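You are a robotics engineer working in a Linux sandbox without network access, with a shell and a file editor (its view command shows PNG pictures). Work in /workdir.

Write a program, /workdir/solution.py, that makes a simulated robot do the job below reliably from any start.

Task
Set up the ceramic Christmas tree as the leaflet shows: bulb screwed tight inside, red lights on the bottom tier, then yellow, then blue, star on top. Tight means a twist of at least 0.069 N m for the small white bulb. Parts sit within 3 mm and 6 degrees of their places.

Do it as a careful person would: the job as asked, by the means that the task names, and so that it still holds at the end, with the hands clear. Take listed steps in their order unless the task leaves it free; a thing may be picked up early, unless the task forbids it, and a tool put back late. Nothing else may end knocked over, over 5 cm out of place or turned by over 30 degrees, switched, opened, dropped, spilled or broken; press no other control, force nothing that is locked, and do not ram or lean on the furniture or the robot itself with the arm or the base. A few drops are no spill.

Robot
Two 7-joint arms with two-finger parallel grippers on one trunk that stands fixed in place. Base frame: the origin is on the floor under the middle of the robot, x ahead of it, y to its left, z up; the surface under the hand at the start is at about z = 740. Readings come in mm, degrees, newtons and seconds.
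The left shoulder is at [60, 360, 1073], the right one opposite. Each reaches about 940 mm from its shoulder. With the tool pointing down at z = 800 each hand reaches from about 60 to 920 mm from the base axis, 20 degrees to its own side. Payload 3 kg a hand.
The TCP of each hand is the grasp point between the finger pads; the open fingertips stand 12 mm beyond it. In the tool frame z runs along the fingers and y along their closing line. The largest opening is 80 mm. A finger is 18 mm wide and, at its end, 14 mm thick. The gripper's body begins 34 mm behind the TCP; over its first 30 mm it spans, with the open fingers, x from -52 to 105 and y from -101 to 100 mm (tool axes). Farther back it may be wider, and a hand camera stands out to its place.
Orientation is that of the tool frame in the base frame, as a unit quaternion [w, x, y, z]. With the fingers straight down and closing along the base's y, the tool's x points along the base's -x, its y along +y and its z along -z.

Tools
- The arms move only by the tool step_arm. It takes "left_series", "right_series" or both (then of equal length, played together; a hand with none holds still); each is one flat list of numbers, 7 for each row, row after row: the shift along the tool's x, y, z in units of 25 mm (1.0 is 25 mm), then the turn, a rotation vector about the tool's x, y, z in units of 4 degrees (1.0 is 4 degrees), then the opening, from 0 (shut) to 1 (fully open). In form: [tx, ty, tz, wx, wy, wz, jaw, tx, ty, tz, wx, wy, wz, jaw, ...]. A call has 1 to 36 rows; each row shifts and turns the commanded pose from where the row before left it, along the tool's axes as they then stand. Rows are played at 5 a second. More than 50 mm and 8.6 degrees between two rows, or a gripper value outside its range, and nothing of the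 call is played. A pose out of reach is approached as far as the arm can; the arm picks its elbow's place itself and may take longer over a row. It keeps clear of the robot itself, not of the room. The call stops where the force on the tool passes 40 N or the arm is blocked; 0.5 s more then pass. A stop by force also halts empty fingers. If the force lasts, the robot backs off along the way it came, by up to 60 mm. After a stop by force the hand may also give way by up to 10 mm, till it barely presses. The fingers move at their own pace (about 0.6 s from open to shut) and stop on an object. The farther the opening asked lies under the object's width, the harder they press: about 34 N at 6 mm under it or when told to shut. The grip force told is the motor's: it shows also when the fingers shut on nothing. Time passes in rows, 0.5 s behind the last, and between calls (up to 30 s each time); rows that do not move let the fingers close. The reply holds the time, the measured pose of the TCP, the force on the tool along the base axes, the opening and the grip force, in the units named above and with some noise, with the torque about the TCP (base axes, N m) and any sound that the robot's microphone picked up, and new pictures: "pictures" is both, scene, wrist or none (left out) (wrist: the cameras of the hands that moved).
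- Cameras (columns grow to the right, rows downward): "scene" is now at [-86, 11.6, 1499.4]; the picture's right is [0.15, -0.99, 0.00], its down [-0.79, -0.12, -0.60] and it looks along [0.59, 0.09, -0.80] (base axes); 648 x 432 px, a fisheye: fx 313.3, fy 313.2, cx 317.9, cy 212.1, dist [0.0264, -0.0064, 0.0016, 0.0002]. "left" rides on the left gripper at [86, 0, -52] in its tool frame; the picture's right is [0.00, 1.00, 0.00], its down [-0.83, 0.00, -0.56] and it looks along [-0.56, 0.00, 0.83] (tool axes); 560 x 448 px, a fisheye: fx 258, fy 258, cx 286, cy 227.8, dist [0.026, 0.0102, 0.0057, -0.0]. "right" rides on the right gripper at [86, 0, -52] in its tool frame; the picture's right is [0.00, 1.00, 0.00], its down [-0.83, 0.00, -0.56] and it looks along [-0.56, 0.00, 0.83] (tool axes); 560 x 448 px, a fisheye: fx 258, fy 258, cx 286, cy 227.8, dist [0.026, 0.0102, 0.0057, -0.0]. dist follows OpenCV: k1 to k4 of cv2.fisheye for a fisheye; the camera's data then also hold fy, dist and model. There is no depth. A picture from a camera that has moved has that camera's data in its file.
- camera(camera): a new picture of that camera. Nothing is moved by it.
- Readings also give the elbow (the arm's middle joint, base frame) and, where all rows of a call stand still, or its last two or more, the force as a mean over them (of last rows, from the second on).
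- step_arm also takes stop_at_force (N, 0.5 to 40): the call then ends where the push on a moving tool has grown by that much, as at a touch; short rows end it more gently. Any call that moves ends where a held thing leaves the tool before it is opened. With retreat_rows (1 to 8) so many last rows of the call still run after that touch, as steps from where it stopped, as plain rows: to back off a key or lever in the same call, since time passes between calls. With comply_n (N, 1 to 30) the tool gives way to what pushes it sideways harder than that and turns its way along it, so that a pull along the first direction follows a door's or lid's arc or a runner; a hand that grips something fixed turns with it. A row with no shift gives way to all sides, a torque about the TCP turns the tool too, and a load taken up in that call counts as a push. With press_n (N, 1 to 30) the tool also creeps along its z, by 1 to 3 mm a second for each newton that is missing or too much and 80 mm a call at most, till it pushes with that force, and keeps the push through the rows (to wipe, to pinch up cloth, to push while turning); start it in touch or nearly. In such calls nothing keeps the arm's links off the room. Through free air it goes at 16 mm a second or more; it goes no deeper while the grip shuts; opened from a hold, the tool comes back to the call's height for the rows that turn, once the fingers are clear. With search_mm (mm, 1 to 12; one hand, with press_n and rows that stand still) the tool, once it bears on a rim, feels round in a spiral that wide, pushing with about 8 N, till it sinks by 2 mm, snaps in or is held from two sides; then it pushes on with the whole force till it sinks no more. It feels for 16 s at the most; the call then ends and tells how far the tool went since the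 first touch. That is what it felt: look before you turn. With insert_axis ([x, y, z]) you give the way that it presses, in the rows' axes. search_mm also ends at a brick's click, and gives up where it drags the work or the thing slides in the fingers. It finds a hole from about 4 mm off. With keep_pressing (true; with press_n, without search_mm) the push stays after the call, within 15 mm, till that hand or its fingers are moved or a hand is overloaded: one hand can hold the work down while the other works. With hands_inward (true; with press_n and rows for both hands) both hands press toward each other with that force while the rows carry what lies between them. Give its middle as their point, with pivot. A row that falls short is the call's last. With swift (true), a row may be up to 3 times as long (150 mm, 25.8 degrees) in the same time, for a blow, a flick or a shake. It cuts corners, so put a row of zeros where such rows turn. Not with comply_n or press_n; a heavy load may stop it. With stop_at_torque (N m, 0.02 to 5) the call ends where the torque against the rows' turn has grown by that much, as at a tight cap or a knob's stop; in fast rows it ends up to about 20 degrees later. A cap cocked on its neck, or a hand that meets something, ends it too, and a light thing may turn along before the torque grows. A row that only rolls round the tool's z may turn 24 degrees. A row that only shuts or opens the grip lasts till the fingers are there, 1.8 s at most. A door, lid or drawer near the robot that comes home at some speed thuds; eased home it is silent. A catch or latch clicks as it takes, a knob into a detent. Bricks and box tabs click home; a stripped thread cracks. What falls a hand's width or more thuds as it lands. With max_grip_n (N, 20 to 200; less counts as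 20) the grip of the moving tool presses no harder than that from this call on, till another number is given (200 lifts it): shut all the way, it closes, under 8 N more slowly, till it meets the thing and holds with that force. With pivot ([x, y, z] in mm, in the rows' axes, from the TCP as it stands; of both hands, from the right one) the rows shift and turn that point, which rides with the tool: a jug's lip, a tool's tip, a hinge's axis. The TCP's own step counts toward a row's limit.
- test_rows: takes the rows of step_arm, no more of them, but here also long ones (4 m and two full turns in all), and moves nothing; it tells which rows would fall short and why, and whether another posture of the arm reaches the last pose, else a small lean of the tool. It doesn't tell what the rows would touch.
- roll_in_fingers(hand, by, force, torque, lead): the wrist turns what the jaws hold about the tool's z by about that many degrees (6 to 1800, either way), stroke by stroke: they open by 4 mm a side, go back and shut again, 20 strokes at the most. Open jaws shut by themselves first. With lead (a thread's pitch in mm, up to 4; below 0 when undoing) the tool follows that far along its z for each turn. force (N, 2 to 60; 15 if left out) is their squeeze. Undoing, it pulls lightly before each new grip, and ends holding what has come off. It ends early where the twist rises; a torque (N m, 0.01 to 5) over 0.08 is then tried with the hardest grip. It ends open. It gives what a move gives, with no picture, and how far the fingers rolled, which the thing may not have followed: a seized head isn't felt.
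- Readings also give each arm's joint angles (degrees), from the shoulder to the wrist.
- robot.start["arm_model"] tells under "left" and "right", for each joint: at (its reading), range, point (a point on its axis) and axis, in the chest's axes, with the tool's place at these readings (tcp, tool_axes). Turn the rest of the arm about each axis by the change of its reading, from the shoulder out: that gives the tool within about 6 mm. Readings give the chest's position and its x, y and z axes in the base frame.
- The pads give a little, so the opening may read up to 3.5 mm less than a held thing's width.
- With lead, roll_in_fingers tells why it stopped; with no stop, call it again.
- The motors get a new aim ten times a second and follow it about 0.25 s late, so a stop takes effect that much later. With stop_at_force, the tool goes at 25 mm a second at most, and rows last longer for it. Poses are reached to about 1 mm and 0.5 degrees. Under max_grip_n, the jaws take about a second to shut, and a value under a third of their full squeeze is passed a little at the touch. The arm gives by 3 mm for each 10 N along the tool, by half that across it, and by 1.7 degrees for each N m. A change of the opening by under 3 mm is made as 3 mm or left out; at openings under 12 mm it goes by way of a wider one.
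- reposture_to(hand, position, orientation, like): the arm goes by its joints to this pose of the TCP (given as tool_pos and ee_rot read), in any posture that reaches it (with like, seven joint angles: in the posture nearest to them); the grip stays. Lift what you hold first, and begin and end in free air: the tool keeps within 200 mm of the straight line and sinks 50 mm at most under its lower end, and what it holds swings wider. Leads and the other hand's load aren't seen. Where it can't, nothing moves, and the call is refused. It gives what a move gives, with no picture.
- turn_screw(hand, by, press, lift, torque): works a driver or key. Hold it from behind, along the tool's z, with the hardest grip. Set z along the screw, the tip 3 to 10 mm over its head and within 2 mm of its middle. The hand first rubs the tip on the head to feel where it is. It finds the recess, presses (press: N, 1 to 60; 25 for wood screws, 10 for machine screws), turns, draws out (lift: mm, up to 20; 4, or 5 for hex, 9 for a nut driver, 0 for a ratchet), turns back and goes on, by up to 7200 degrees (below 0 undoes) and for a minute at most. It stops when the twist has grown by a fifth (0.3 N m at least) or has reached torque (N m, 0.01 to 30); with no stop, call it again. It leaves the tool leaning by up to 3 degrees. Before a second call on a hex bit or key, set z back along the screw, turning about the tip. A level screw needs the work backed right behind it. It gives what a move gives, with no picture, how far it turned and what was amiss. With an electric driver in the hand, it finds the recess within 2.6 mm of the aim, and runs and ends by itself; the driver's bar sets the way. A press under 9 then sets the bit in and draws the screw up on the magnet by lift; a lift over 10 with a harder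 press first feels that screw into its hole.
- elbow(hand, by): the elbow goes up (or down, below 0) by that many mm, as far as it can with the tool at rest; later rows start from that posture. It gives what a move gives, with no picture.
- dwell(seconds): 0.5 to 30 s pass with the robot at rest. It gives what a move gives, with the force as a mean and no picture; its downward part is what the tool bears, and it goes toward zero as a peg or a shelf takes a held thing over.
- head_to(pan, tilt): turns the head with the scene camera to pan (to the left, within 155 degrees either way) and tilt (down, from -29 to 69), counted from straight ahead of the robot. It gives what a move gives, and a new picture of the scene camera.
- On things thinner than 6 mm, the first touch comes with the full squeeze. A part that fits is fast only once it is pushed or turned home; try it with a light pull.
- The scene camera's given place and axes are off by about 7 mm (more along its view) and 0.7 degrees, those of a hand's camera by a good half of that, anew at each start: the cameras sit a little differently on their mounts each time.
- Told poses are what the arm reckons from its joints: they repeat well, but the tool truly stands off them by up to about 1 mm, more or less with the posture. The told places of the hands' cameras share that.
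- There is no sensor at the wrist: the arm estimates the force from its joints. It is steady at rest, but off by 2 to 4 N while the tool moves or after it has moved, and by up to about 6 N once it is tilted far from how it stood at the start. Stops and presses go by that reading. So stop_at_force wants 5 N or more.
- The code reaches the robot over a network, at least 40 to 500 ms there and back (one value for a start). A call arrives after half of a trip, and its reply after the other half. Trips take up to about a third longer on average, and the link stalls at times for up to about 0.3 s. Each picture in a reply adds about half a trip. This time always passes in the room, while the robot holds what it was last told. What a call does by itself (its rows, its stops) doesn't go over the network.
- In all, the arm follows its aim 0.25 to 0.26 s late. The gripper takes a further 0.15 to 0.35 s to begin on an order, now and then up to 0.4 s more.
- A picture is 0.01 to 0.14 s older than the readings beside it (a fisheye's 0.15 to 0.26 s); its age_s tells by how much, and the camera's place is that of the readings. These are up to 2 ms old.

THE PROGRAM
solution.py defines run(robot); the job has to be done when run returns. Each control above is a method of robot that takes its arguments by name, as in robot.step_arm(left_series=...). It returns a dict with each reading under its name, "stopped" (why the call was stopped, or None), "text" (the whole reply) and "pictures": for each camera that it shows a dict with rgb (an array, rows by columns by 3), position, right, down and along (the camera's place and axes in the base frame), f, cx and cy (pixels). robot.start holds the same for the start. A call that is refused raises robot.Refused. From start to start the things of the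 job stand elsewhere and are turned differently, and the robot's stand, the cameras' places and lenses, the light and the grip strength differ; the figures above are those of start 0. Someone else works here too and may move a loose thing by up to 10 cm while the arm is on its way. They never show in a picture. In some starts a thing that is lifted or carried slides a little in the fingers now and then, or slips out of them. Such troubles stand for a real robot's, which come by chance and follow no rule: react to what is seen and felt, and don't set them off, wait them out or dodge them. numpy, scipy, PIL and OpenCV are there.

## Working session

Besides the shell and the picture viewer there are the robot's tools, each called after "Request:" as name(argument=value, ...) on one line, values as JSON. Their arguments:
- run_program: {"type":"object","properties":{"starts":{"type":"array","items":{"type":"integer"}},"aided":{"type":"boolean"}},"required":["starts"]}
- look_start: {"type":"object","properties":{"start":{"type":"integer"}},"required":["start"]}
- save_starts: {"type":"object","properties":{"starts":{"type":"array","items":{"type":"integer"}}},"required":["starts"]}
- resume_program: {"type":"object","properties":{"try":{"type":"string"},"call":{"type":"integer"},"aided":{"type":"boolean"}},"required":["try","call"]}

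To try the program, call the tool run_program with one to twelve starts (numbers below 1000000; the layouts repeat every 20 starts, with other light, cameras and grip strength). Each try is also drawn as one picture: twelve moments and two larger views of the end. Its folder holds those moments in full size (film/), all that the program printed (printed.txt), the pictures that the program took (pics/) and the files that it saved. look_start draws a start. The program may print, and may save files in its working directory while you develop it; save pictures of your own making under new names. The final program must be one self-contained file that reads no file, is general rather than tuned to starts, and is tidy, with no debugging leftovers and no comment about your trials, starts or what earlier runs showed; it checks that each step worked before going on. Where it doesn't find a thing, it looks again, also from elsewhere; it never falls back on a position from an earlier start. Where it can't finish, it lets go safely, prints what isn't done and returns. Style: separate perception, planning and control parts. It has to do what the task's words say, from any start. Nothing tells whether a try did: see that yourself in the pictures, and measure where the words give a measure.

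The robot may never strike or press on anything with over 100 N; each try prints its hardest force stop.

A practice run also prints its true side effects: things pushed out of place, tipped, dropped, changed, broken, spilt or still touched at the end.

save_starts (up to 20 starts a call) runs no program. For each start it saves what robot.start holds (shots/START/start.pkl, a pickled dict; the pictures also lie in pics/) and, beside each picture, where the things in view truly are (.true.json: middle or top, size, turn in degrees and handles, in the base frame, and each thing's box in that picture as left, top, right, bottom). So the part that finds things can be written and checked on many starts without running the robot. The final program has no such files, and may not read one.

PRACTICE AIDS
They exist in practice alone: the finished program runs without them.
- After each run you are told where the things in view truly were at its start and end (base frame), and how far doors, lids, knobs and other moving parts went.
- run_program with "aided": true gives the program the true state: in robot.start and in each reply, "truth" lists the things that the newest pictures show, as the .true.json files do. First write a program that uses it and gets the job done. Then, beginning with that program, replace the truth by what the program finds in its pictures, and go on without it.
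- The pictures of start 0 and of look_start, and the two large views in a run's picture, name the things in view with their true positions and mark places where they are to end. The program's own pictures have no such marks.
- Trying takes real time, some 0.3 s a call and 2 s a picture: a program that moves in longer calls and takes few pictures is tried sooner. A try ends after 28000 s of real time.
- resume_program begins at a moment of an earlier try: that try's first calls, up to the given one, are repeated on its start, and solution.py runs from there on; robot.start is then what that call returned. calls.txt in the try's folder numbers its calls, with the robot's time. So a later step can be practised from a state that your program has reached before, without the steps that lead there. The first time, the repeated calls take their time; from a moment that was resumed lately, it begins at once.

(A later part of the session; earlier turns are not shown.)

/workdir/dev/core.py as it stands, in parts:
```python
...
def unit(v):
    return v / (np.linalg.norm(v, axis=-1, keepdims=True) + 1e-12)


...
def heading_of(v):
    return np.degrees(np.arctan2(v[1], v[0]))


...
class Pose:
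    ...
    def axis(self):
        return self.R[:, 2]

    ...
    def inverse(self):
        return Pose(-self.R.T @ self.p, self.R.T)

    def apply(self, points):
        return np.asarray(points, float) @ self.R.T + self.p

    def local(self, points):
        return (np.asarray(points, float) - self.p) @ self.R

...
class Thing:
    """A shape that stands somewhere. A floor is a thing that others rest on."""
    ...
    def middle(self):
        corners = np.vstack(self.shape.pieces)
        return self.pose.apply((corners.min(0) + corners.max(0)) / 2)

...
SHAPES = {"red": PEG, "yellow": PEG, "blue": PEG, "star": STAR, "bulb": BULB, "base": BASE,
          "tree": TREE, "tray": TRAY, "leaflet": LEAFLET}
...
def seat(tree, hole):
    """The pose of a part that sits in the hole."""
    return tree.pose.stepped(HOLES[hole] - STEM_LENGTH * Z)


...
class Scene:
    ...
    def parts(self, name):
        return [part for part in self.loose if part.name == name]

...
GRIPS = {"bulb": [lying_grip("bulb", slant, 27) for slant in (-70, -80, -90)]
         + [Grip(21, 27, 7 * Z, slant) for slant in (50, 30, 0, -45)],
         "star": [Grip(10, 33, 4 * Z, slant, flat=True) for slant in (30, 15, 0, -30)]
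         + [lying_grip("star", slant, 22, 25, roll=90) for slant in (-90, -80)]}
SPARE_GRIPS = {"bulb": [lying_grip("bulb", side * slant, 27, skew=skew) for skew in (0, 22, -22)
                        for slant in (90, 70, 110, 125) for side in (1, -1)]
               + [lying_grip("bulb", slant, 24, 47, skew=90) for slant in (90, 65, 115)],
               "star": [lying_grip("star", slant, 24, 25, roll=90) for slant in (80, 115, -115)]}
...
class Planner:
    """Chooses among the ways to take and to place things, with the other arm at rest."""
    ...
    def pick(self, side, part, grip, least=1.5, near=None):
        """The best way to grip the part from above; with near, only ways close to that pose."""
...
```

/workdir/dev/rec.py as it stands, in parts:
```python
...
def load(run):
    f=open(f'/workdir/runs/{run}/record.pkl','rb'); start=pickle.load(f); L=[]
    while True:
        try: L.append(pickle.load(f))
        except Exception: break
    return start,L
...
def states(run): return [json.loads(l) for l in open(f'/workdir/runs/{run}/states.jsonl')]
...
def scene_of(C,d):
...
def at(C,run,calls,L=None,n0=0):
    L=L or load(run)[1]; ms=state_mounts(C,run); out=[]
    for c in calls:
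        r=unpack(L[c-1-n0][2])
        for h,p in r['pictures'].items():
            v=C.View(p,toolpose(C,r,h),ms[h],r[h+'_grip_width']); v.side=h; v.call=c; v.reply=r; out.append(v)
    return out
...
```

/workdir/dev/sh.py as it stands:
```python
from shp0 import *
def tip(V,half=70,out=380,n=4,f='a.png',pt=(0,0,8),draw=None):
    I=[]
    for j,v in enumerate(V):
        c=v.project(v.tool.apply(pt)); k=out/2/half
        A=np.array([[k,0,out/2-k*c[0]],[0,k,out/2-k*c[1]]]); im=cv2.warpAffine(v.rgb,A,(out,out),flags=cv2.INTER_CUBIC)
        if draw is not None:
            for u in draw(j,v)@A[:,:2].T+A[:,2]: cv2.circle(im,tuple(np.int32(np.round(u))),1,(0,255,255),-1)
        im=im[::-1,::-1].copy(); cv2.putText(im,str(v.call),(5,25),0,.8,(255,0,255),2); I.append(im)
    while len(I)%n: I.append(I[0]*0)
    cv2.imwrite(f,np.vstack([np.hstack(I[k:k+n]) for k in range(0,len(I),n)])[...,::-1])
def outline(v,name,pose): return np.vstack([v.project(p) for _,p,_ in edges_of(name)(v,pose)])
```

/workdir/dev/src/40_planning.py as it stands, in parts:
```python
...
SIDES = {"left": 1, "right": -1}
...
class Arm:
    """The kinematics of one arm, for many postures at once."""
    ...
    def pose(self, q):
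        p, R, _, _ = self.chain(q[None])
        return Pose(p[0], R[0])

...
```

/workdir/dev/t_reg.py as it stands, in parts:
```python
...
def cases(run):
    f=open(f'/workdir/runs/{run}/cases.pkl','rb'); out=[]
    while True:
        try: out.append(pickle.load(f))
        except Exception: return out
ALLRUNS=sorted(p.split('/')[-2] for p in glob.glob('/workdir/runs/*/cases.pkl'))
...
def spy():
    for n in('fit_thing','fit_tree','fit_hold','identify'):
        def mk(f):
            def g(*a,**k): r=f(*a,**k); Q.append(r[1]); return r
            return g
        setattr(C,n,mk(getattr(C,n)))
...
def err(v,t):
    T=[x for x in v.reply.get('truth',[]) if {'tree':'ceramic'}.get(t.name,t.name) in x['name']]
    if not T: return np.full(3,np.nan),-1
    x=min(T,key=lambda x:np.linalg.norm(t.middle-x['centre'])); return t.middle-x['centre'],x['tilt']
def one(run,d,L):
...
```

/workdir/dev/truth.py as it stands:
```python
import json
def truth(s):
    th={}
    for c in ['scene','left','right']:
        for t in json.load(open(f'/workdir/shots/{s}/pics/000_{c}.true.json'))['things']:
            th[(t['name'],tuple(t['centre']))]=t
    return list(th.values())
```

View /workdir/dev/a.png

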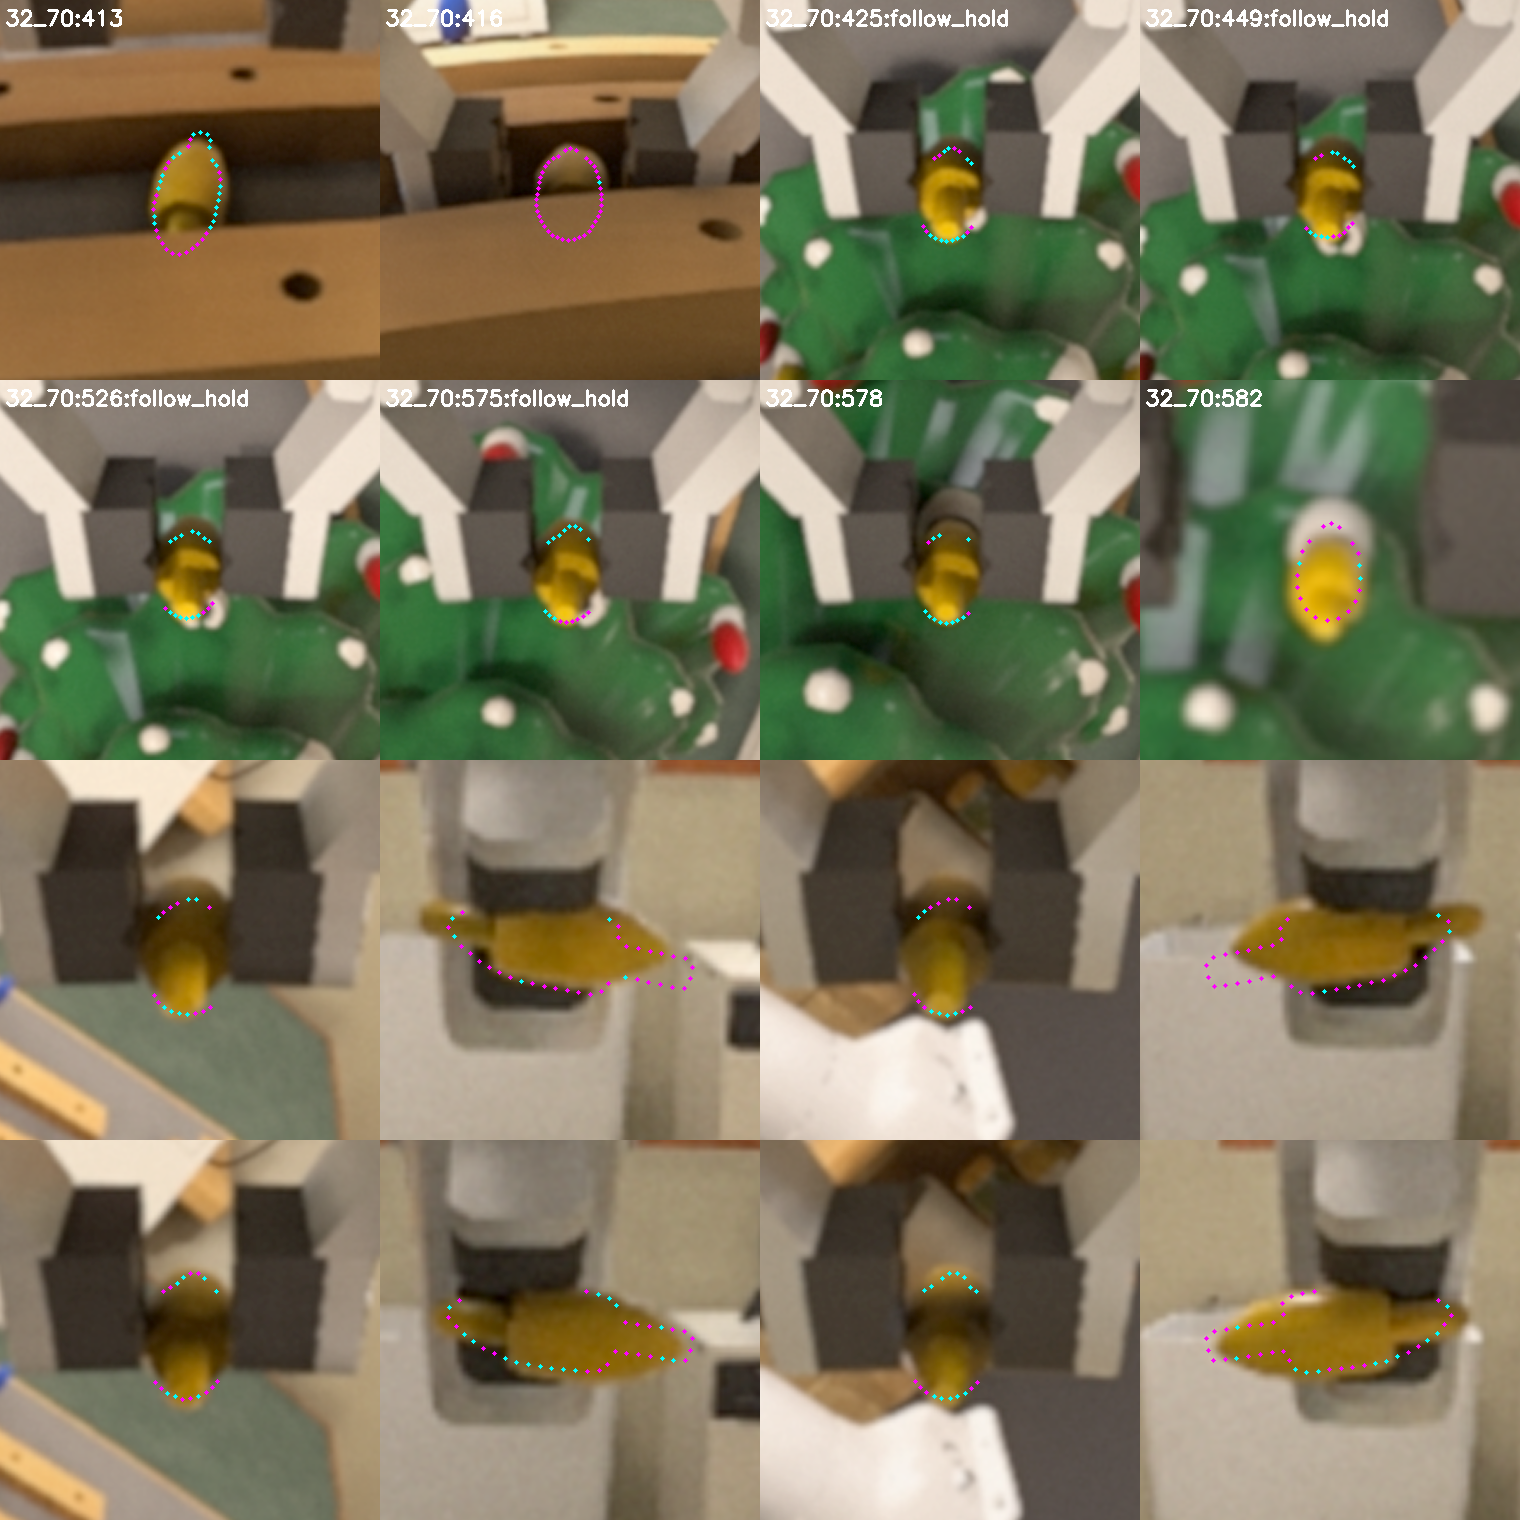

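```bash
cd /workdir/dev; export OMP_NUM_THREADS=1 OPENBLAS_NUM_THREADS=1; cat > s11.py <<'E'
from t_reg import *
run='032_start70'; st,L=load(run); A={s:Arm(st,s) for s in SIDES}
print([(t['centre'],t['yaw'],t['tilt']) for t in st['truth'] if 'yellow' in t['name']])
for n,d in states(run):
    if n in (341,368,392):
        S=scene_of(C,d); P=Planner(A,S); p=S.parts('yellow')[0]
        print(n,p.middle.round(1),'head %.0f tilt %.0f'%(heading_of(p.pose.axis),p.pose.tilt),'tray',S.tray.pose.local(p.pose.apply([0*Z,34*Z])).round(1).tolist())
        for least in (1.5,0.8,0.3,-0.5):
            G=GRIPS['yellow']+SPARE_GRIPS['yellow']
            print('  ',least,[(i,s[0],round(float(w.score),1)) for i,g in enumerate(G) for s in SIDES if (w:=P.pick(s,p,g,least))])
E
python s11.py; cd ../runs; for r in 032_start49 032_start52 032_start56 032_start43; do echo $r; grep -B4 -A1 "STATION" $r/log.txt | grep -E "follow|feel|hold change" | cut -c1-75 | sed 's/  */ /g' | paste -sd' ' | sed 's/hold change[^q]*q[0-9.]*/&\n/g'; done
```

```text
[([704.0, -184.0, 766.0], -14.0, 0), ([595.0, -117.0, 755.0], 79.0, 90), ([510.0, -350.0, 757.0], 159.0, 0), ([520.0, -166.0, 766.0], -47.0, 0)]
341 [ 599.9 -119.   753.7] head 171 tilt 91 tray [[-21.7, -200.5, 4.5], [-55.3, -195.2, 4.0]]
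   1.5 []
   0.8 [(6, 'l', -5.2), (6, 'r', -5.4)]
   0.3 [(5, 'l', -5.8), (5, 'r', -6.2), (6, 'l', -5.2), (6, 'r', -5.4), (58, 'l', -5.8), (58, 'r', -5.9), (61, 'l', -5.8), (61, 'r', -5.9)]
   -0.5 [(5, 'l', -5.8), (5, 'r', -6.2), (6, 'l', -5.2), (6, 'r', -5.4), (8, 'l', -6.2), (8, 'r', -6.6), (58, 'l', -5.8), (58, 'r', -5.9), (61, 'l', -5.8), (61, 'r', -5.9)]
368 [ 600.3 -118.9  753.4] head 173 tilt 91 tray [[-21.2, -199.8, 4.1], [-54.9, -195.6, 3.6]]
   1.5 []
   0.8 [(5, 'l', -5.4), (5, 'r', -5.9), (6, 'l', -4.8), (6, 'r', -5.0)]
   0.3 [(5, 'l', -5.4), (5, 'r', -5.9), (6, 'l', -4.8), (6, 'r', -5.0), (8, 'l', -5.8), (8, 'r', -6.2)]
   -0.5 [(4, 'l', -7.1), (4, 'r', -7.7), (5, 'l', -5.4), (5, 'r', -5.9), (6, 'l', -4.8), (6, 'r', -5.0), (8, 'l', -5.8), (8, 'r', -6.2)]
392 [ 599.9 -118.8  753.4] head 174 tilt 91 tray [[-21.5, -199.5, 4.2], [-55.3, -195.8, 3.6]]
   1.5 [(5, 'l', -4.6), (5, 'r', -5.1), (6, 'l', -4.0), (6, 'r', -4.2)]
   0.8 [(5, 'l', -4.6), (5, 'r', -5.1), (6, 'l', -4.0), (6, 'r', -4.2), (8, 'l', -5.0), (8, 'r', -5.4)]
   0.3 [(4, 'l', -6.3), (4, 'r', -6.9), (5, 'l', -4.6), (5, 'r', -5.1), (6, 'l', -4.0), (6, 'r', -4.2), (8, 'l', -5.0), (8, 'r', -5.4)]
   -0.5 [(4, 'l', -6.3), (4, 'r', -6.9), (5, 'l', -4.6), (5, 'r', -5.1), (6, 'l', -4.0), (6, 'r', -4.2), (8, 'l', -5.0), (8, 'r', -5.4), (9, 'l', -6.7), (9, 'r', -7.1)]
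032_start49
 141 360 follow (-0.1,0.1,0.3) q0.92  143 364 feel short (0.4,0.4,4.4) dF(-0.5,2.2,-0.3)  162 397 hold change (0.2,-0.1,-0.1,-0.1,-1.1,-0.0) q0.95
  168 410 follow (-0.3,0.0,0.1) q0.84  170 413 feel short (0.3,0.3,6.2) dF(2.8,-1.6,1.9)  190 447 hold change (-0.5,-0.0,0.0,-0.1,0.1,-0.0) q0.95
  309 647 follow (0.1,0.1,0.3) q0.84  311 650 feel short (0.1,0.0,-0.8) dF(0.8,-1.4,-0.9)  312 651 follow (0.2,-0.1,-0.3) q0.44  329 682 hold change (1.4,-0.1,0.2,-0.1,-1.5,-0.0) q0.93
  357 730 follow (1.8,0.2,2.0) q0.58  373 759 hold change (-4.9,-0.0,-1.3,-0.0,2.9,-0.0) q0.83
  378 768 follow (0.6,0.0,0.7) q0.63  380 771 feel short (-0.3,-0.5,3.4) dF(0.2,0.7,0.5)  397 802 hold change (0.1,-0.0,1.0,-0.1,1.0,-0.0) q0.84
  402 811 follow (0.5,0.1,0.7) q0.61  404 814 feel short (0.2,-0.5,3.7) dF(-2.6,-2.5,3.0)  421 845 hold change (0.2,-0.1,0.9,0.0,-0.2,-0.0) q0.84
  426 854 follow (0.6,0.1,0.8) q0.67  428 858 feel short (0.1,0.0,5.6) dF(-0.6,0.2,0.2)  445 891 hold change (0.5,-0.1,1.0,0.0,-1.2,-0.0) q0.84
  568 1106 follow (-0.1,-0.0,0.6) q0.96  570 1110 feel short (0.2,0.2,5.3) dF(-1.2,0.1,2.7)  587 1143 hold change (1.2,-0.1,-0.1,-0.5,0.8,-0.0) q0.87
  652 1248 follow (-1.1,-0.0,0.5) q0.91  654 1252 feel short (-0.1,0.1,6.6) dF(0.9,-0.7,-0.5)  670 1283 hold change (0.4,0.0,0.1,0.4,1.2,0.1) q0.77

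032_start52
 138 317 follow (-0.3,0.1,-0.2) q0.91  140 321 feel short (-1.0,-0.4,0.4) dF(1.1,-0.1,0.0)  141 322 follow (0.0,0.1,-0.3) q0.40  159 353 hold change (-0.6,-0.1,-0.0,-0.1,-0.2,0.0) q0.94
  395 740 follow (0.5,-0.3,-0.4) q0.58  397 743 feel short (-0.0,-0.5,0.5) dF(0.0,-0.3,-1.3)  398 744 follow (-0.8,-0.3,-1.4) q0.35  417 778 hold change (0.2,0.4,0.4,0.4,-3.9,0.0) q0.92
  540 968 follow (0.3,0.1,-0.3) q0.66  542 972 feel short (0.2,0.2,8.5) dF(0.1,0.8,1.8)  560 1002 hold change (2.1,0.0,-0.1,0.1,-0.6,0.1) q0.72
  565 1013 follow (0.7,-0.2,-0.4) q0.61  567 1016 feel short (0.5,0.5,8.7) dF(-0.9,-0.5,0.8)  585 1047 hold change (0.5,0.2,0.0,-0.0,-0.2,0.4) q0.71
  590 1058 follow (1.5,-0.2,-0.8) q0.64  592 1061 feel short (0.4,0.1,8.4) dF(0.7,1.5,0.7)  610 1092 hold change (2.3,0.2,0.1,0.0,-1.8,-0.1) q0.75
  615 1103 follow (0.5,-0.2,-0.3) q0.56  617 1106 feel short (0.6,-0.1,8.6) dF(-0.7,1.3,2.8)  635 1137 hold change (0.9,0.2,-0.0,-0.0,-0.2,0.1) q0.75

032_start56
 296 610 follow (0.3,0.2,1.9) q0.91  298 613 feel short (0.2,0.3,10.0) dF(-0.4,-0.4,1.3)  317 646 hold change (3.5,-0.3,-2.1,-0.1,-6.5,-0.0) q0.83
  408 786 follow (0.6,0.3,0.5) q0.63  410 790 feel short (0.1,0.0,0.5) dF(-0.8,-0.6,-1.4)  411 791 follow (-0.1,-0.1,-0.2) q0.41  428 821 hold change (-1.2,-0.4,0.6,-0.1,0.6,-0.0) q0.67

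032_start43
 84 173 follow (1.7,-0.7,0.7) q0.35  101 205 hold change (0.8,0.3,0.2,0.5,-0.7,0.0) q0.91
```

```bash
cd /workdir/dev; export OMP_NUM_THREADS=1 OPENBLAS_NUM_THREADS=1; cat > m1.py <<'E'
from t_reg import *
spy(); out=[]
for run in [r for r in ALLRUNS if r>='026']:
    L=load(run)[1]; CS=cases(run)
    for i,d in enumerate(CS):
        if d['kind']=='follow_hold' and not d['hole'] and d['name']!='bulb' and CS[i-1]['name']=='tree':
            acc=next((a for a in CS[i:] if a['kind'] in('accept','confirm')),None)
            if not acc or acc['kind']!='accept': continue
            n=d['n']
            if 'feel' not in L[n+1][3]: continue
            rt=one(run,CS[i-1],L); rp=one(run,d,L); v=rp['V'][-1]; k=acc['hole']
            est=Thing(d['name'],SHAPES[d['name']],seat(rt['t'],k)); va=at(C,run,[acc['n']],L)[0]
            eh,_=err(va,est)
            if np.linalg.norm(est.middle[:2]-rp['t'].middle[:2])>45: continue
            u=unit(np.cross(v.tool.R[:,1],Z)); u*=np.sign(u@(v.camera.p-v.tool.p)); w=np.cross(Z,u); B=np.array([u,w,Z])
            went=CS[i+1]['kind']=='follow_hold' and bool(CS[i+1]['hole'])
            first=CS[i-2]['kind']!='search_hold'
            slant=np.degrees(np.arctan2(v.tool.axis@u,-v.tool.axis[2]))
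            out.append(dict(run=run,n=n,side=v.side,name=d['name'],k=k,eh=B@eh,ep=B@rp['e'],tt=rp['tt'],went=went,first=first,slant=slant,tree=rt['t'].pose,hold=v.tool.inverse()@rp['t'].pose))
pickle.dump([{k:v for k,v in o.items() if k not in('tree','hold')} for o in out],open('m1.pkl','wb'))
E
python m1.py; cat > m2.py <<'E'
from rec import *
O=pickle.load(open('m1.pkl','rb'))
for key in sorted({(o['run'],o['side']) for o in O}):
    g=[o for o in O if (o['run'],o['side'])==key and o['first'] and o['slant']>-5]
    if g: print(key[0][1:],key[1][0],len(g),'hole',np.median([o['eh'] for o in g],0).round(1),'peg',np.median([o['ep'] for o in g],0).round(1),'net',np.median([o['eh']-o['ep'] for o in g],0).round(1),'sd',np.std([o['eh']-o['ep'] for o in g],0).round(1))
print()
for o in O:
    if not o['went'] or not o['first']: print(o['run'][1:],o['n'],o['side'][0],o['name'],o['k'],'sl%.0f'%o['slant'],'hole',o['eh'].round(1),'peg',o['ep'].round(1),'net',(o['eh']-o['ep']).round(1),'tt',o['tt'],'IN' if o['went'] else 'miss')
E
python m2.py
```

```text
29_start46 l 1 hole [-0.   0.7  1.3] peg [-0.8 -0.3  1.5] net [ 0.8  1.1 -0.2] sd [0. 0. 0.]
30_start57 r 1 hole [-0.6 -1.2  0.5] peg [-0.3  0.5  0.9] net [-0.3 -1.7 -0.5] sd [0. 0. 0.]
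31_start41 l 1 hole [-0.3 -0.6  0.2] peg [-0.  -0.6  1.7] net [-0.3 -0.  -1.5] sd [0. 0. 0.]
32_start52 l 1 hole [-0.1 -0.4  0.1] peg [-0.3 -0.3  0.8] net [ 0.2 -0.1 -0.7] sd [0. 0. 0.]
32_start52 r 2 hole [-0.5  0.2  0.1] peg [ 0.1 -0.3  0.8] net [-0.6  0.5 -0.7] sd [0.5 0.3 0.1]
32_start56 r 1 hole [-0.2 -0.   0.4] peg [ 0.7 -0.   1.2] net [-0.9  0.  -0.8] sd [0. 0. 0.]

26_start22 468 l blue 10 sl-30 hole [-0.4  0.3  0.7] peg [-2.   0.   0.5] net [1.5 0.3 0.2] tt 0 miss
26_start22 492 l blue 10 sl-29 hole [-0.6  0.2  0.7] peg [ 0.6 -0.3  0.9] net [-1.2  0.5 -0.2] tt 1 IN
26_start38 230 l red 3 sl-21 hole [-0.8  0.7  0.1] peg [-2.2  0.2 -0.4] net [1.4 0.5 0.5] tt 1 miss
26_start38 255 l red 3 sl-19 hole [-0.4  0.5  0.1] peg [0.3 0.2 0.6] net [-0.7  0.3 -0.5] tt 1 IN
28_start50 174 l red 1 sl-29 hole [-0.6  0.1  0.2] peg [0.4 0.3 0.3] net [-1.  -0.2 -0.1] tt 1 IN
28_start50 417 l yellow 7 sl-79 hole [ 1.5 -0.1  0.2] peg [-1.  -0.1  1.1] net [ 2.5  0.  -0.9] tt 1 miss
28_start50 444 l yellow 7 sl-80 hole [ 1.3 -0.   0.2] peg [-1.3 -0.3  0.6] net [ 2.6  0.2 -0.4] tt 0 IN
29_start46 353 r yellow 5 sl-19 hole [-0.4  1.2  1.3] peg [ 0.1  0.8 -0.3] net [-0.5  0.4  1.6] tt 1 IN
30_start57 289 r red 1 sl-30 hole [ 0.5 -0.7  0.5] peg [ 1.1 -0.4  0.7] net [-0.6 -0.3 -0.3] tt 0 miss
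30_start57 320 r red 1 sl-30 hole [ 0.2 -0.9  0.5] peg [ 0.2 -0.4  0.8] net [ 0.  -0.4 -0.4] tt 0 miss
30_start57 352 r red 1 sl-31 hole [ 0.6 -0.6  0.5] peg [ 1.  -0.3  0.5] net [-0.4 -0.3 -0.1] tt 1 IN
30_start57 404 r yellow 6 sl-19 hole [0.2 0.3 0.5] peg [ 0.5 -0.4  0.1] net [-0.3  0.7  0.4] tt 2 IN
30_start75 304 r yellow 6 sl-90 hole [ 0.6  0.  -0.1] peg [-1.3 -0.3  0.4] net [ 1.9  0.3 -0.4] tt 1 miss
30_start75 332 r yellow 6 sl-90 hole [-0.2  0.3 -0.1] peg [-1.3  0.1  0.7] net [ 1.1  0.2 -0.8] tt 0 IN
30_start75 555 l star 12 sl-30 hole [-1.5  0.6 -0.3] peg [-7.7  0.5 -1.8] net [6.3 0.  1.4] tt 0 miss
30_start75 576 l star 12 sl-30 hole [-1.1  1.1 -0.3] peg [ 0.4  1.2 -0.2] net [-1.5 -0.1 -0.1] tt 1 IN
32_start49 141 l red 0 sl-30 hole [-0.1  0.7  1.3] peg [-1.1 -0.3  1.4] net [ 1.   0.9 -0.1] tt 0 miss
32_start49 168 l red 0 sl-29 hole [0.1 0.1 1.3] peg [-1.2 -0.5  1.2] net [1.3 0.6 0.1] tt 1 miss
32_start49 196 l red 0 sl-29 hole [ 0.1 -0.3  1.3] peg [-0.9 -0.6  1.7] net [ 0.9  0.3 -0.4] tt 1 IN
32_start49 334 l yellow 5 sl-28 hole [ 0.6 -0.1  1.3] peg [ 0.5 -0.8  1.4] net [ 0.1  0.7 -0.1] tt 1 IN
32_start49 378 r yellow 7 sl-33 hole [-1.   0.7  1.3] peg [-0.1 -0.1 -1.2] net [-0.9  0.7  2.5] tt 3 miss
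32_start49 402 r yellow 7 sl-34 hole [-1.1  0.9  1.3] peg [-0.3  0.5 -0.6] net [-0.8  0.4  1.8] tt 4 miss
32_start49 426 r yellow 7 sl-34 hole [-0.8  0.5  1.3] peg [-0.9  0.4 -1.2] net [0.1 0.1 2.5] tt 4 miss
32_start49 450 r yellow 7 sl-32 hole [-2.1  0.6  1.3] peg [ 0.5 -0.3 -0.9] net [-2.6  0.9  2.1] tt 3 IN
32_start49 568 l blue 10 sl-30 hole [-1.  -0.7  1.3] peg [-0.1 -0.4  0.8] net [-0.8 -0.3  0.4] tt 1 miss
32_start49 590 l blue 10 sl-30 hole [-1.  -1.5  1.3] peg [-1.5 -0.3  0.5] net [ 0.5 -1.2  0.7] tt 0 IN
32_start49 652 l star 12 sl-30 hole [-0.7 -0.9  1. ] peg [1.2 0.  1.8] net [-1.9 -0.9 -0.8] tt 0 miss
32_start49 673 l star 12 sl-30 hole [-0.9 -0.5  1. ] peg [0.2 0.4 1. ] net [-1.2 -0.9  0. ] tt 0 IN
32_start52 164 l red 1 sl-30 hole [0.3 0.8 0.1] peg [0.3 0.3 1. ] net [-0.   0.5 -0.9] tt 1 IN
32_start52 423 l yellow 7 sl-17 hole [ 0.9 -0.1  0.1] peg [0.8 0.5 0.7] net [ 0.1 -0.6 -0.6] tt 1 IN
32_start52 541 r star 12 sl-30 hole [-1.8  1.1 -0.2] peg [2.1 0.5 0.2] net [-3.9  0.6 -0.4] tt 1 miss
32_start52 566 r star 12 sl-30 hole [-1.6  1.  -0.2] peg [1.  0.9 0.8] net [-2.6  0.1 -1. ] tt 0 miss
32_start52 591 r star 12 sl-30 hole [-1.4  1.5 -0.2] peg [ 2.2  0.1 -0.3] net [-3.6  1.4  0.1] tt 1 miss
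32_start52 616 r star 12 sl-29 hole [-1.3  1.4 -0.2] peg [1.1 1.  0.7] net [-2.4  0.4 -0.9] tt 0 miss
32_start52 641 r star 12 sl-30 hole [-1.7  0.7 -0.2] peg [1.3 1.1 0.6] net [-3.  -0.3 -0.8] tt 1 IN
32_start56 296 l red 3 sl-80 hole [ 1.5 -0.1  0.4] peg [-0.1  0.3  1.4] net [ 1.6 -0.4 -1. ] tt 1 miss
32_start56 324 l red 3 sl-83 hole [1.  0.1 0.4] peg [-0.5  0.4  1.2] net [ 1.5 -0.3 -0.8] tt 2 IN
32_start56 433 r yellow 8 sl-31 hole [-0.  -0.6  0.4] peg [ 0.1 -0.2 -0.7] net [-0.1 -0.5  1.1] tt 1 IN
32_start70 334 l yellow 5 sl-28 hole [ 0.4 -0.2  0.5] peg [ 0.2 -0.   0.6] net [ 0.2 -0.2 -0.1] tt 1 IN
32_start70 449 l yellow 8 sl-75 hole [-0.4  0.2 -6.5] peg [-2.1 -0.1 -3.5] net [ 1.7  0.3 -3. ] tt 175 miss
32_start70 476 l yellow 8 sl-75 hole [-0.3  0.8 -6.5] peg [-2.2  0.8 -4.1] net [ 1.8 -0.  -2.4] tt 175 miss
32_start70 501 l yellow 8 sl-77 hole [-0.4  0.1 -6.5] peg [-2.   0.5 -4. ] net [ 1.6 -0.4 -2.5] tt 176 miss
32_start70 526 l yellow 8 sl-75 hole [-0.6  0.1 -6.5] peg [-1.9  0.4 -1.5] net [ 1.3 -0.3 -5. ] tt 175 miss
32_start70 575 l yellow 8 sl-79 hole [ 0.3 -0.2 -6.5] peg [-0.6  0.2 -1.2] net [ 0.9 -0.4 -5.3] tt 178 IN
```

```bash
cd /workdir/dev; export OMP_NUM_THREADS=1 OPENBLAS_NUM_THREADS=1; cat > m2.py <<'E'
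from rec import *
O=[o for o in pickle.load(open('m1.pkl','rb')) if o['tt']<90]
cl=lambda o:('star' if o['name']=='star' else 'peg', 'lying' if o['slant']<-60 else 'std' if o['slant']<-12 else 'steep' if o['slant']<15 else 'back', o['first'])
for key in sorted({cl(o) for o in O}):
    g=[o for o in O if cl(o)==key]
    print(key,len(g),'miss',sum(not o['went'] for o in g),'hole',np.median([o['eh'] for o in g],0).round(1),'peg',np.median([o['ep'] for o in g],0).round(1),'net',np.median([o['eh']-o['ep'] for o in g],0).round(1),'sd',np.std([o['eh']-o['ep'] for o in g],0).round(1))
for n in('red','yellow','blue'):
    g=[o for o in O if o['name']==n and cl(o)[1]=='std']; print(n,len(g),'hole',np.mean([o['eh'] for o in g],0).round(2),'peg',np.mean([o['ep'] for o in g],0).round(2))
for o in O:
    if o['name']=='star' or cl(o)[1]=='lying': print(o['run'][1:],o['n'],o['side'][0],o['name'],'sl%.0f'%o['slant'],'hole',o['eh'].round(1),'peg',o['ep'].round(1),'net %.1f'%(o['eh']-o['ep'])[0],'1st' if o['first'] else '','IN' if o['went'] else 'miss')
E
python m2.py
```

```text
('peg', 'back', True) 7 miss 0 hole [-0.2 -0.1  0.2] peg [-0.  -0.3  0.9] net [-0.3  0.  -0.7] sd [0.6 0.8 0.4]
('peg', 'lying', False) 3 miss 0 hole [1.  0.1 0.2] peg [-1.3  0.1  0.7] net [ 1.5  0.2 -0.8] sd [0.6 0.2 0.2]
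('peg', 'lying', True) 12 miss 3 hole [ 0.3 -0.1  0.4] peg [-0.2 -0.   0.5] net [ 0.7 -0.3 -0.3] sd [0.8 0.5 0.5]
('peg', 'std', False) 19 miss 5 hole [-0.   0.1  0.7] peg [ 0.2 -0.2  0.5] net [-0.1  0.3 -0.1] sd [0.8 0.5 1.1]
('peg', 'std', True) 138 miss 5 hole [-0.1  0.1  0.4] peg [-0.2  0.   0.2] net [-0.   0.   0.3] sd [0.7 0.6 0.6]
('star', 'std', False) 6 miss 3 hole [-1.4  1.  -0.2] peg [1.  1.  0.7] net [-2.5 -0.  -0.4] sd [0.8 0.7 0.4]
('star', 'std', True) 12 miss 3 hole [-0.5  0.4  0.2] peg [0.2 0.1 0.1] net [-0.1  0.3  0.3] sd [2.3 0.5 0.8]
red 65 hole [-0.04  0.09  0.45] peg [-0.12  0.02  0.32]
yellow 55 hole [-0.15  0.05  0.53] peg [-0.21  0.01 -0.  ]
blue 37 hole [-0.33  0.04  0.48] peg [-0.04  0.12  0.25]
26_start22 299 l red sl-79 hole [0.3 0.3 0.7] peg [-0.6  0.1  0.8] net 0.9 1st IN
26_start22 578 l star sl-30 hole [-0.5  0.7  0.5] peg [-0.8  0.5 -0. ] net 0.3 1st IN
28_start50 417 l yellow sl-79 hole [ 1.5 -0.1  0.2] peg [-1.  -0.1  1.1] net 2.5 1st miss
28_start50 444 l yellow sl-80 hole [ 1.3 -0.   0.2] peg [-1.3 -0.3  0.6] net 2.6  IN
29_start46 484 r star sl-30 hole [0.1 0.3 1. ] peg [-1.  -0.5  0.5] net 1.1 1st IN
30_start57 189 l red sl-79 hole [1.2 0.  0.5] peg [ 0.  -0.3  0.5] net 1.1 1st IN
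30_start57 585 r blue sl-69 hole [0.4 0.3 0.5] peg [0.3 0.8 0.2] net 0.1 1st IN
30_start57 609 r star sl-30 hole [0.8 0.6 0.2] peg [ 0.9 -0.2 -0.1] net -0.1 1st IN
30_start75 304 r yellow sl-90 hole [ 0.6  0.  -0.1] peg [-1.3 -0.3  0.4] net 1.9 1st miss
30_start75 332 r yellow sl-90 hole [-0.2  0.3 -0.1] peg [-1.3  0.1  0.7] net 1.1  IN
30_start75 555 l star sl-30 hole [-1.5  0.6 -0.3] peg [-7.7  0.5 -1.8] net 6.3 1st miss
30_start75 576 l star sl-30 hole [-1.1  1.1 -0.3] peg [ 0.4  1.2 -0.2] net -1.5  IN
31_start41 327 l red sl-69 hole [-0.4 -0.5  0.2] peg [-0.1 -0.   0.2] net -0.3 1st IN
31_start41 550 l star sl-30 hole [-0.5  0.2 -0. ] peg [ 0.2 -0.2  0.6] net -0.7 1st IN
31_start78 328 l red sl-69 hole [ 0.4 -1.7  0.4] peg [-0.7  0.1 -0.4] net 1.1 1st IN
31_start78 542 r star sl-30 hole [0.8 1.  0.1] peg [0.9 0.8 1.2] net -0.1 1st IN
32_start43 331 l red sl-69 hole [-0.2 -0.6  0. ] peg [-0.1  0.   0.3] net -0.0 1st IN
32_start43 542 l star sl-30 hole [-0.3 -0.4 -0.2] peg [ 0.2 -0.7  0.9] net -0.6 1st IN
32_start45 316 r yellow sl-79 hole [ 0.2 -0.3  0.4] peg [-0.3 -0.3  0.8] net 0.6 1st IN
32_start45 489 r star sl-30 hole [-0.5 -0.2  0.2] peg [ 0.7 -0.6 -0.3] net -1.3 1st IN
32_start49 286 l red sl-69 hole [ 0.1 -0.8  1.3] peg [ 0.2 -0.2  2.4] net -0.1 1st IN
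32_start49 652 l star sl-30 hole [-0.7 -0.9  1. ] peg [1.2 0.  1.8] net -1.9 1st miss
32_start49 673 l star sl-30 hole [-0.9 -0.5  1. ] peg [0.2 0.4 1. ] net -1.2  IN
32_start52 316 l yellow sl-70 hole [0.  0.3 0.1] peg [-0.4  0.6  0.6] net 0.4 1st IN
32_start52 541 r star sl-30 hole [-1.8  1.1 -0.2] peg [2.1 0.5 0.2] net -3.9 1st miss
32_start52 566 r star sl-30 hole [-1.6  1.  -0.2] peg [1.  0.9 0.8] net -2.6  miss
32_start52 591 r star sl-30 hole [-1.4  1.5 -0.2] peg [ 2.2  0.1 -0.3] net -3.6  miss
32_start52 616 r star sl-29 hole [-1.3  1.4 -0.2] peg [1.1 1.  0.7] net -2.4  miss
32_start52 641 r star sl-30 hole [-1.7  0.7 -0.2] peg [1.3 1.1 0.6] net -3.0  IN
32_start56 296 l red sl-80 hole [ 1.5 -0.1  0.4] peg [-0.1  0.3  1.4] net 1.6 1st miss
32_start56 324 l red sl-83 hole [1.  0.1 0.4] peg [-0.5  0.4  1.2] net 1.5  IN
32_start56 571 l star sl-30 hole [-1.  -0.2  0.2] peg [-1.3  0.1  0. ] net 0.3 1st IN
32_start70 689 r star sl-30 hole [0.2 0.9 0.2] peg [-0.1  0.7 -0.2] net 0.3 1st IN
```

```bash
cd /workdir/dev; export OMP_NUM_THREADS=1 OPENBLAS_NUM_THREADS=1; cat > m3.py <<'E'
from t_reg import *
import re
A=[]
for run in [r for r in ALLRUNS if r>='026']:
    L=load(run)[1]
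    for l in open(f'/workdir/runs/{run}/log.txt'):
        m=re.match(r' *(\d+) +\d+ +feel short \((.*?)\) dF\((.*?)\)',l)
        if m and 'push_in' in L[int(m[1])-1][3]:
            n=int(m[1]); s=np.array(eval(m[2])); A.append((np.linalg.norm(s),s[2],bool(L[n-1][2]['stopped']),run[1:],n))
for stopped in(False,True):
    g=sorted(a for a in A if a[2]==stopped); print(stopped,len(g),[ '%.1f'%a[0] for a in (g[-12:] if not stopped else g)])
print([a for a in A if a[2] and a[0]<3])
L=load('032_start49')[1]; print(L[379][2]['stopped'])
E
python m3.py
```

```text
False 196 ['1.4', '1.6', '1.6', '1.7', '1.7', '3.7', '8.4', '8.5', '8.6', '8.7', '41.2', '51.3']
True 22 ['1.1', '1.2', '1.4', '2.8', '2.9', '3.0', '3.1', '3.3', '3.4', '3.9', '4.3', '4.4', '5.3', '5.3', '5.6', '5.8', '6.2', '6.6', '6.9', '7.1', '7.4', '10.0']
[(np.float64(1.4317821063276353), np.float64(1.4), True, '28_start50', 64), (np.float64(1.1224972160321824), np.float64(1.1), True, '31_start78', 86), (np.float64(1.2206555615733703), np.float64(1.2), True, '32_start45', 86), (np.float64(2.85657137141714), np.float64(2.8), True, '32_start52', 83), (np.float64(2.988310559496787), np.float64(2.9), True, '32_start70', 478), (np.float64(2.7586228448267445), np.float64(2.6), True, '32_start70', 577)]
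stopped in row 5 (right hand): the force on the tool changed by as much as was asked; the commanded pose now lies on the row's line, as far along as the tool got
```

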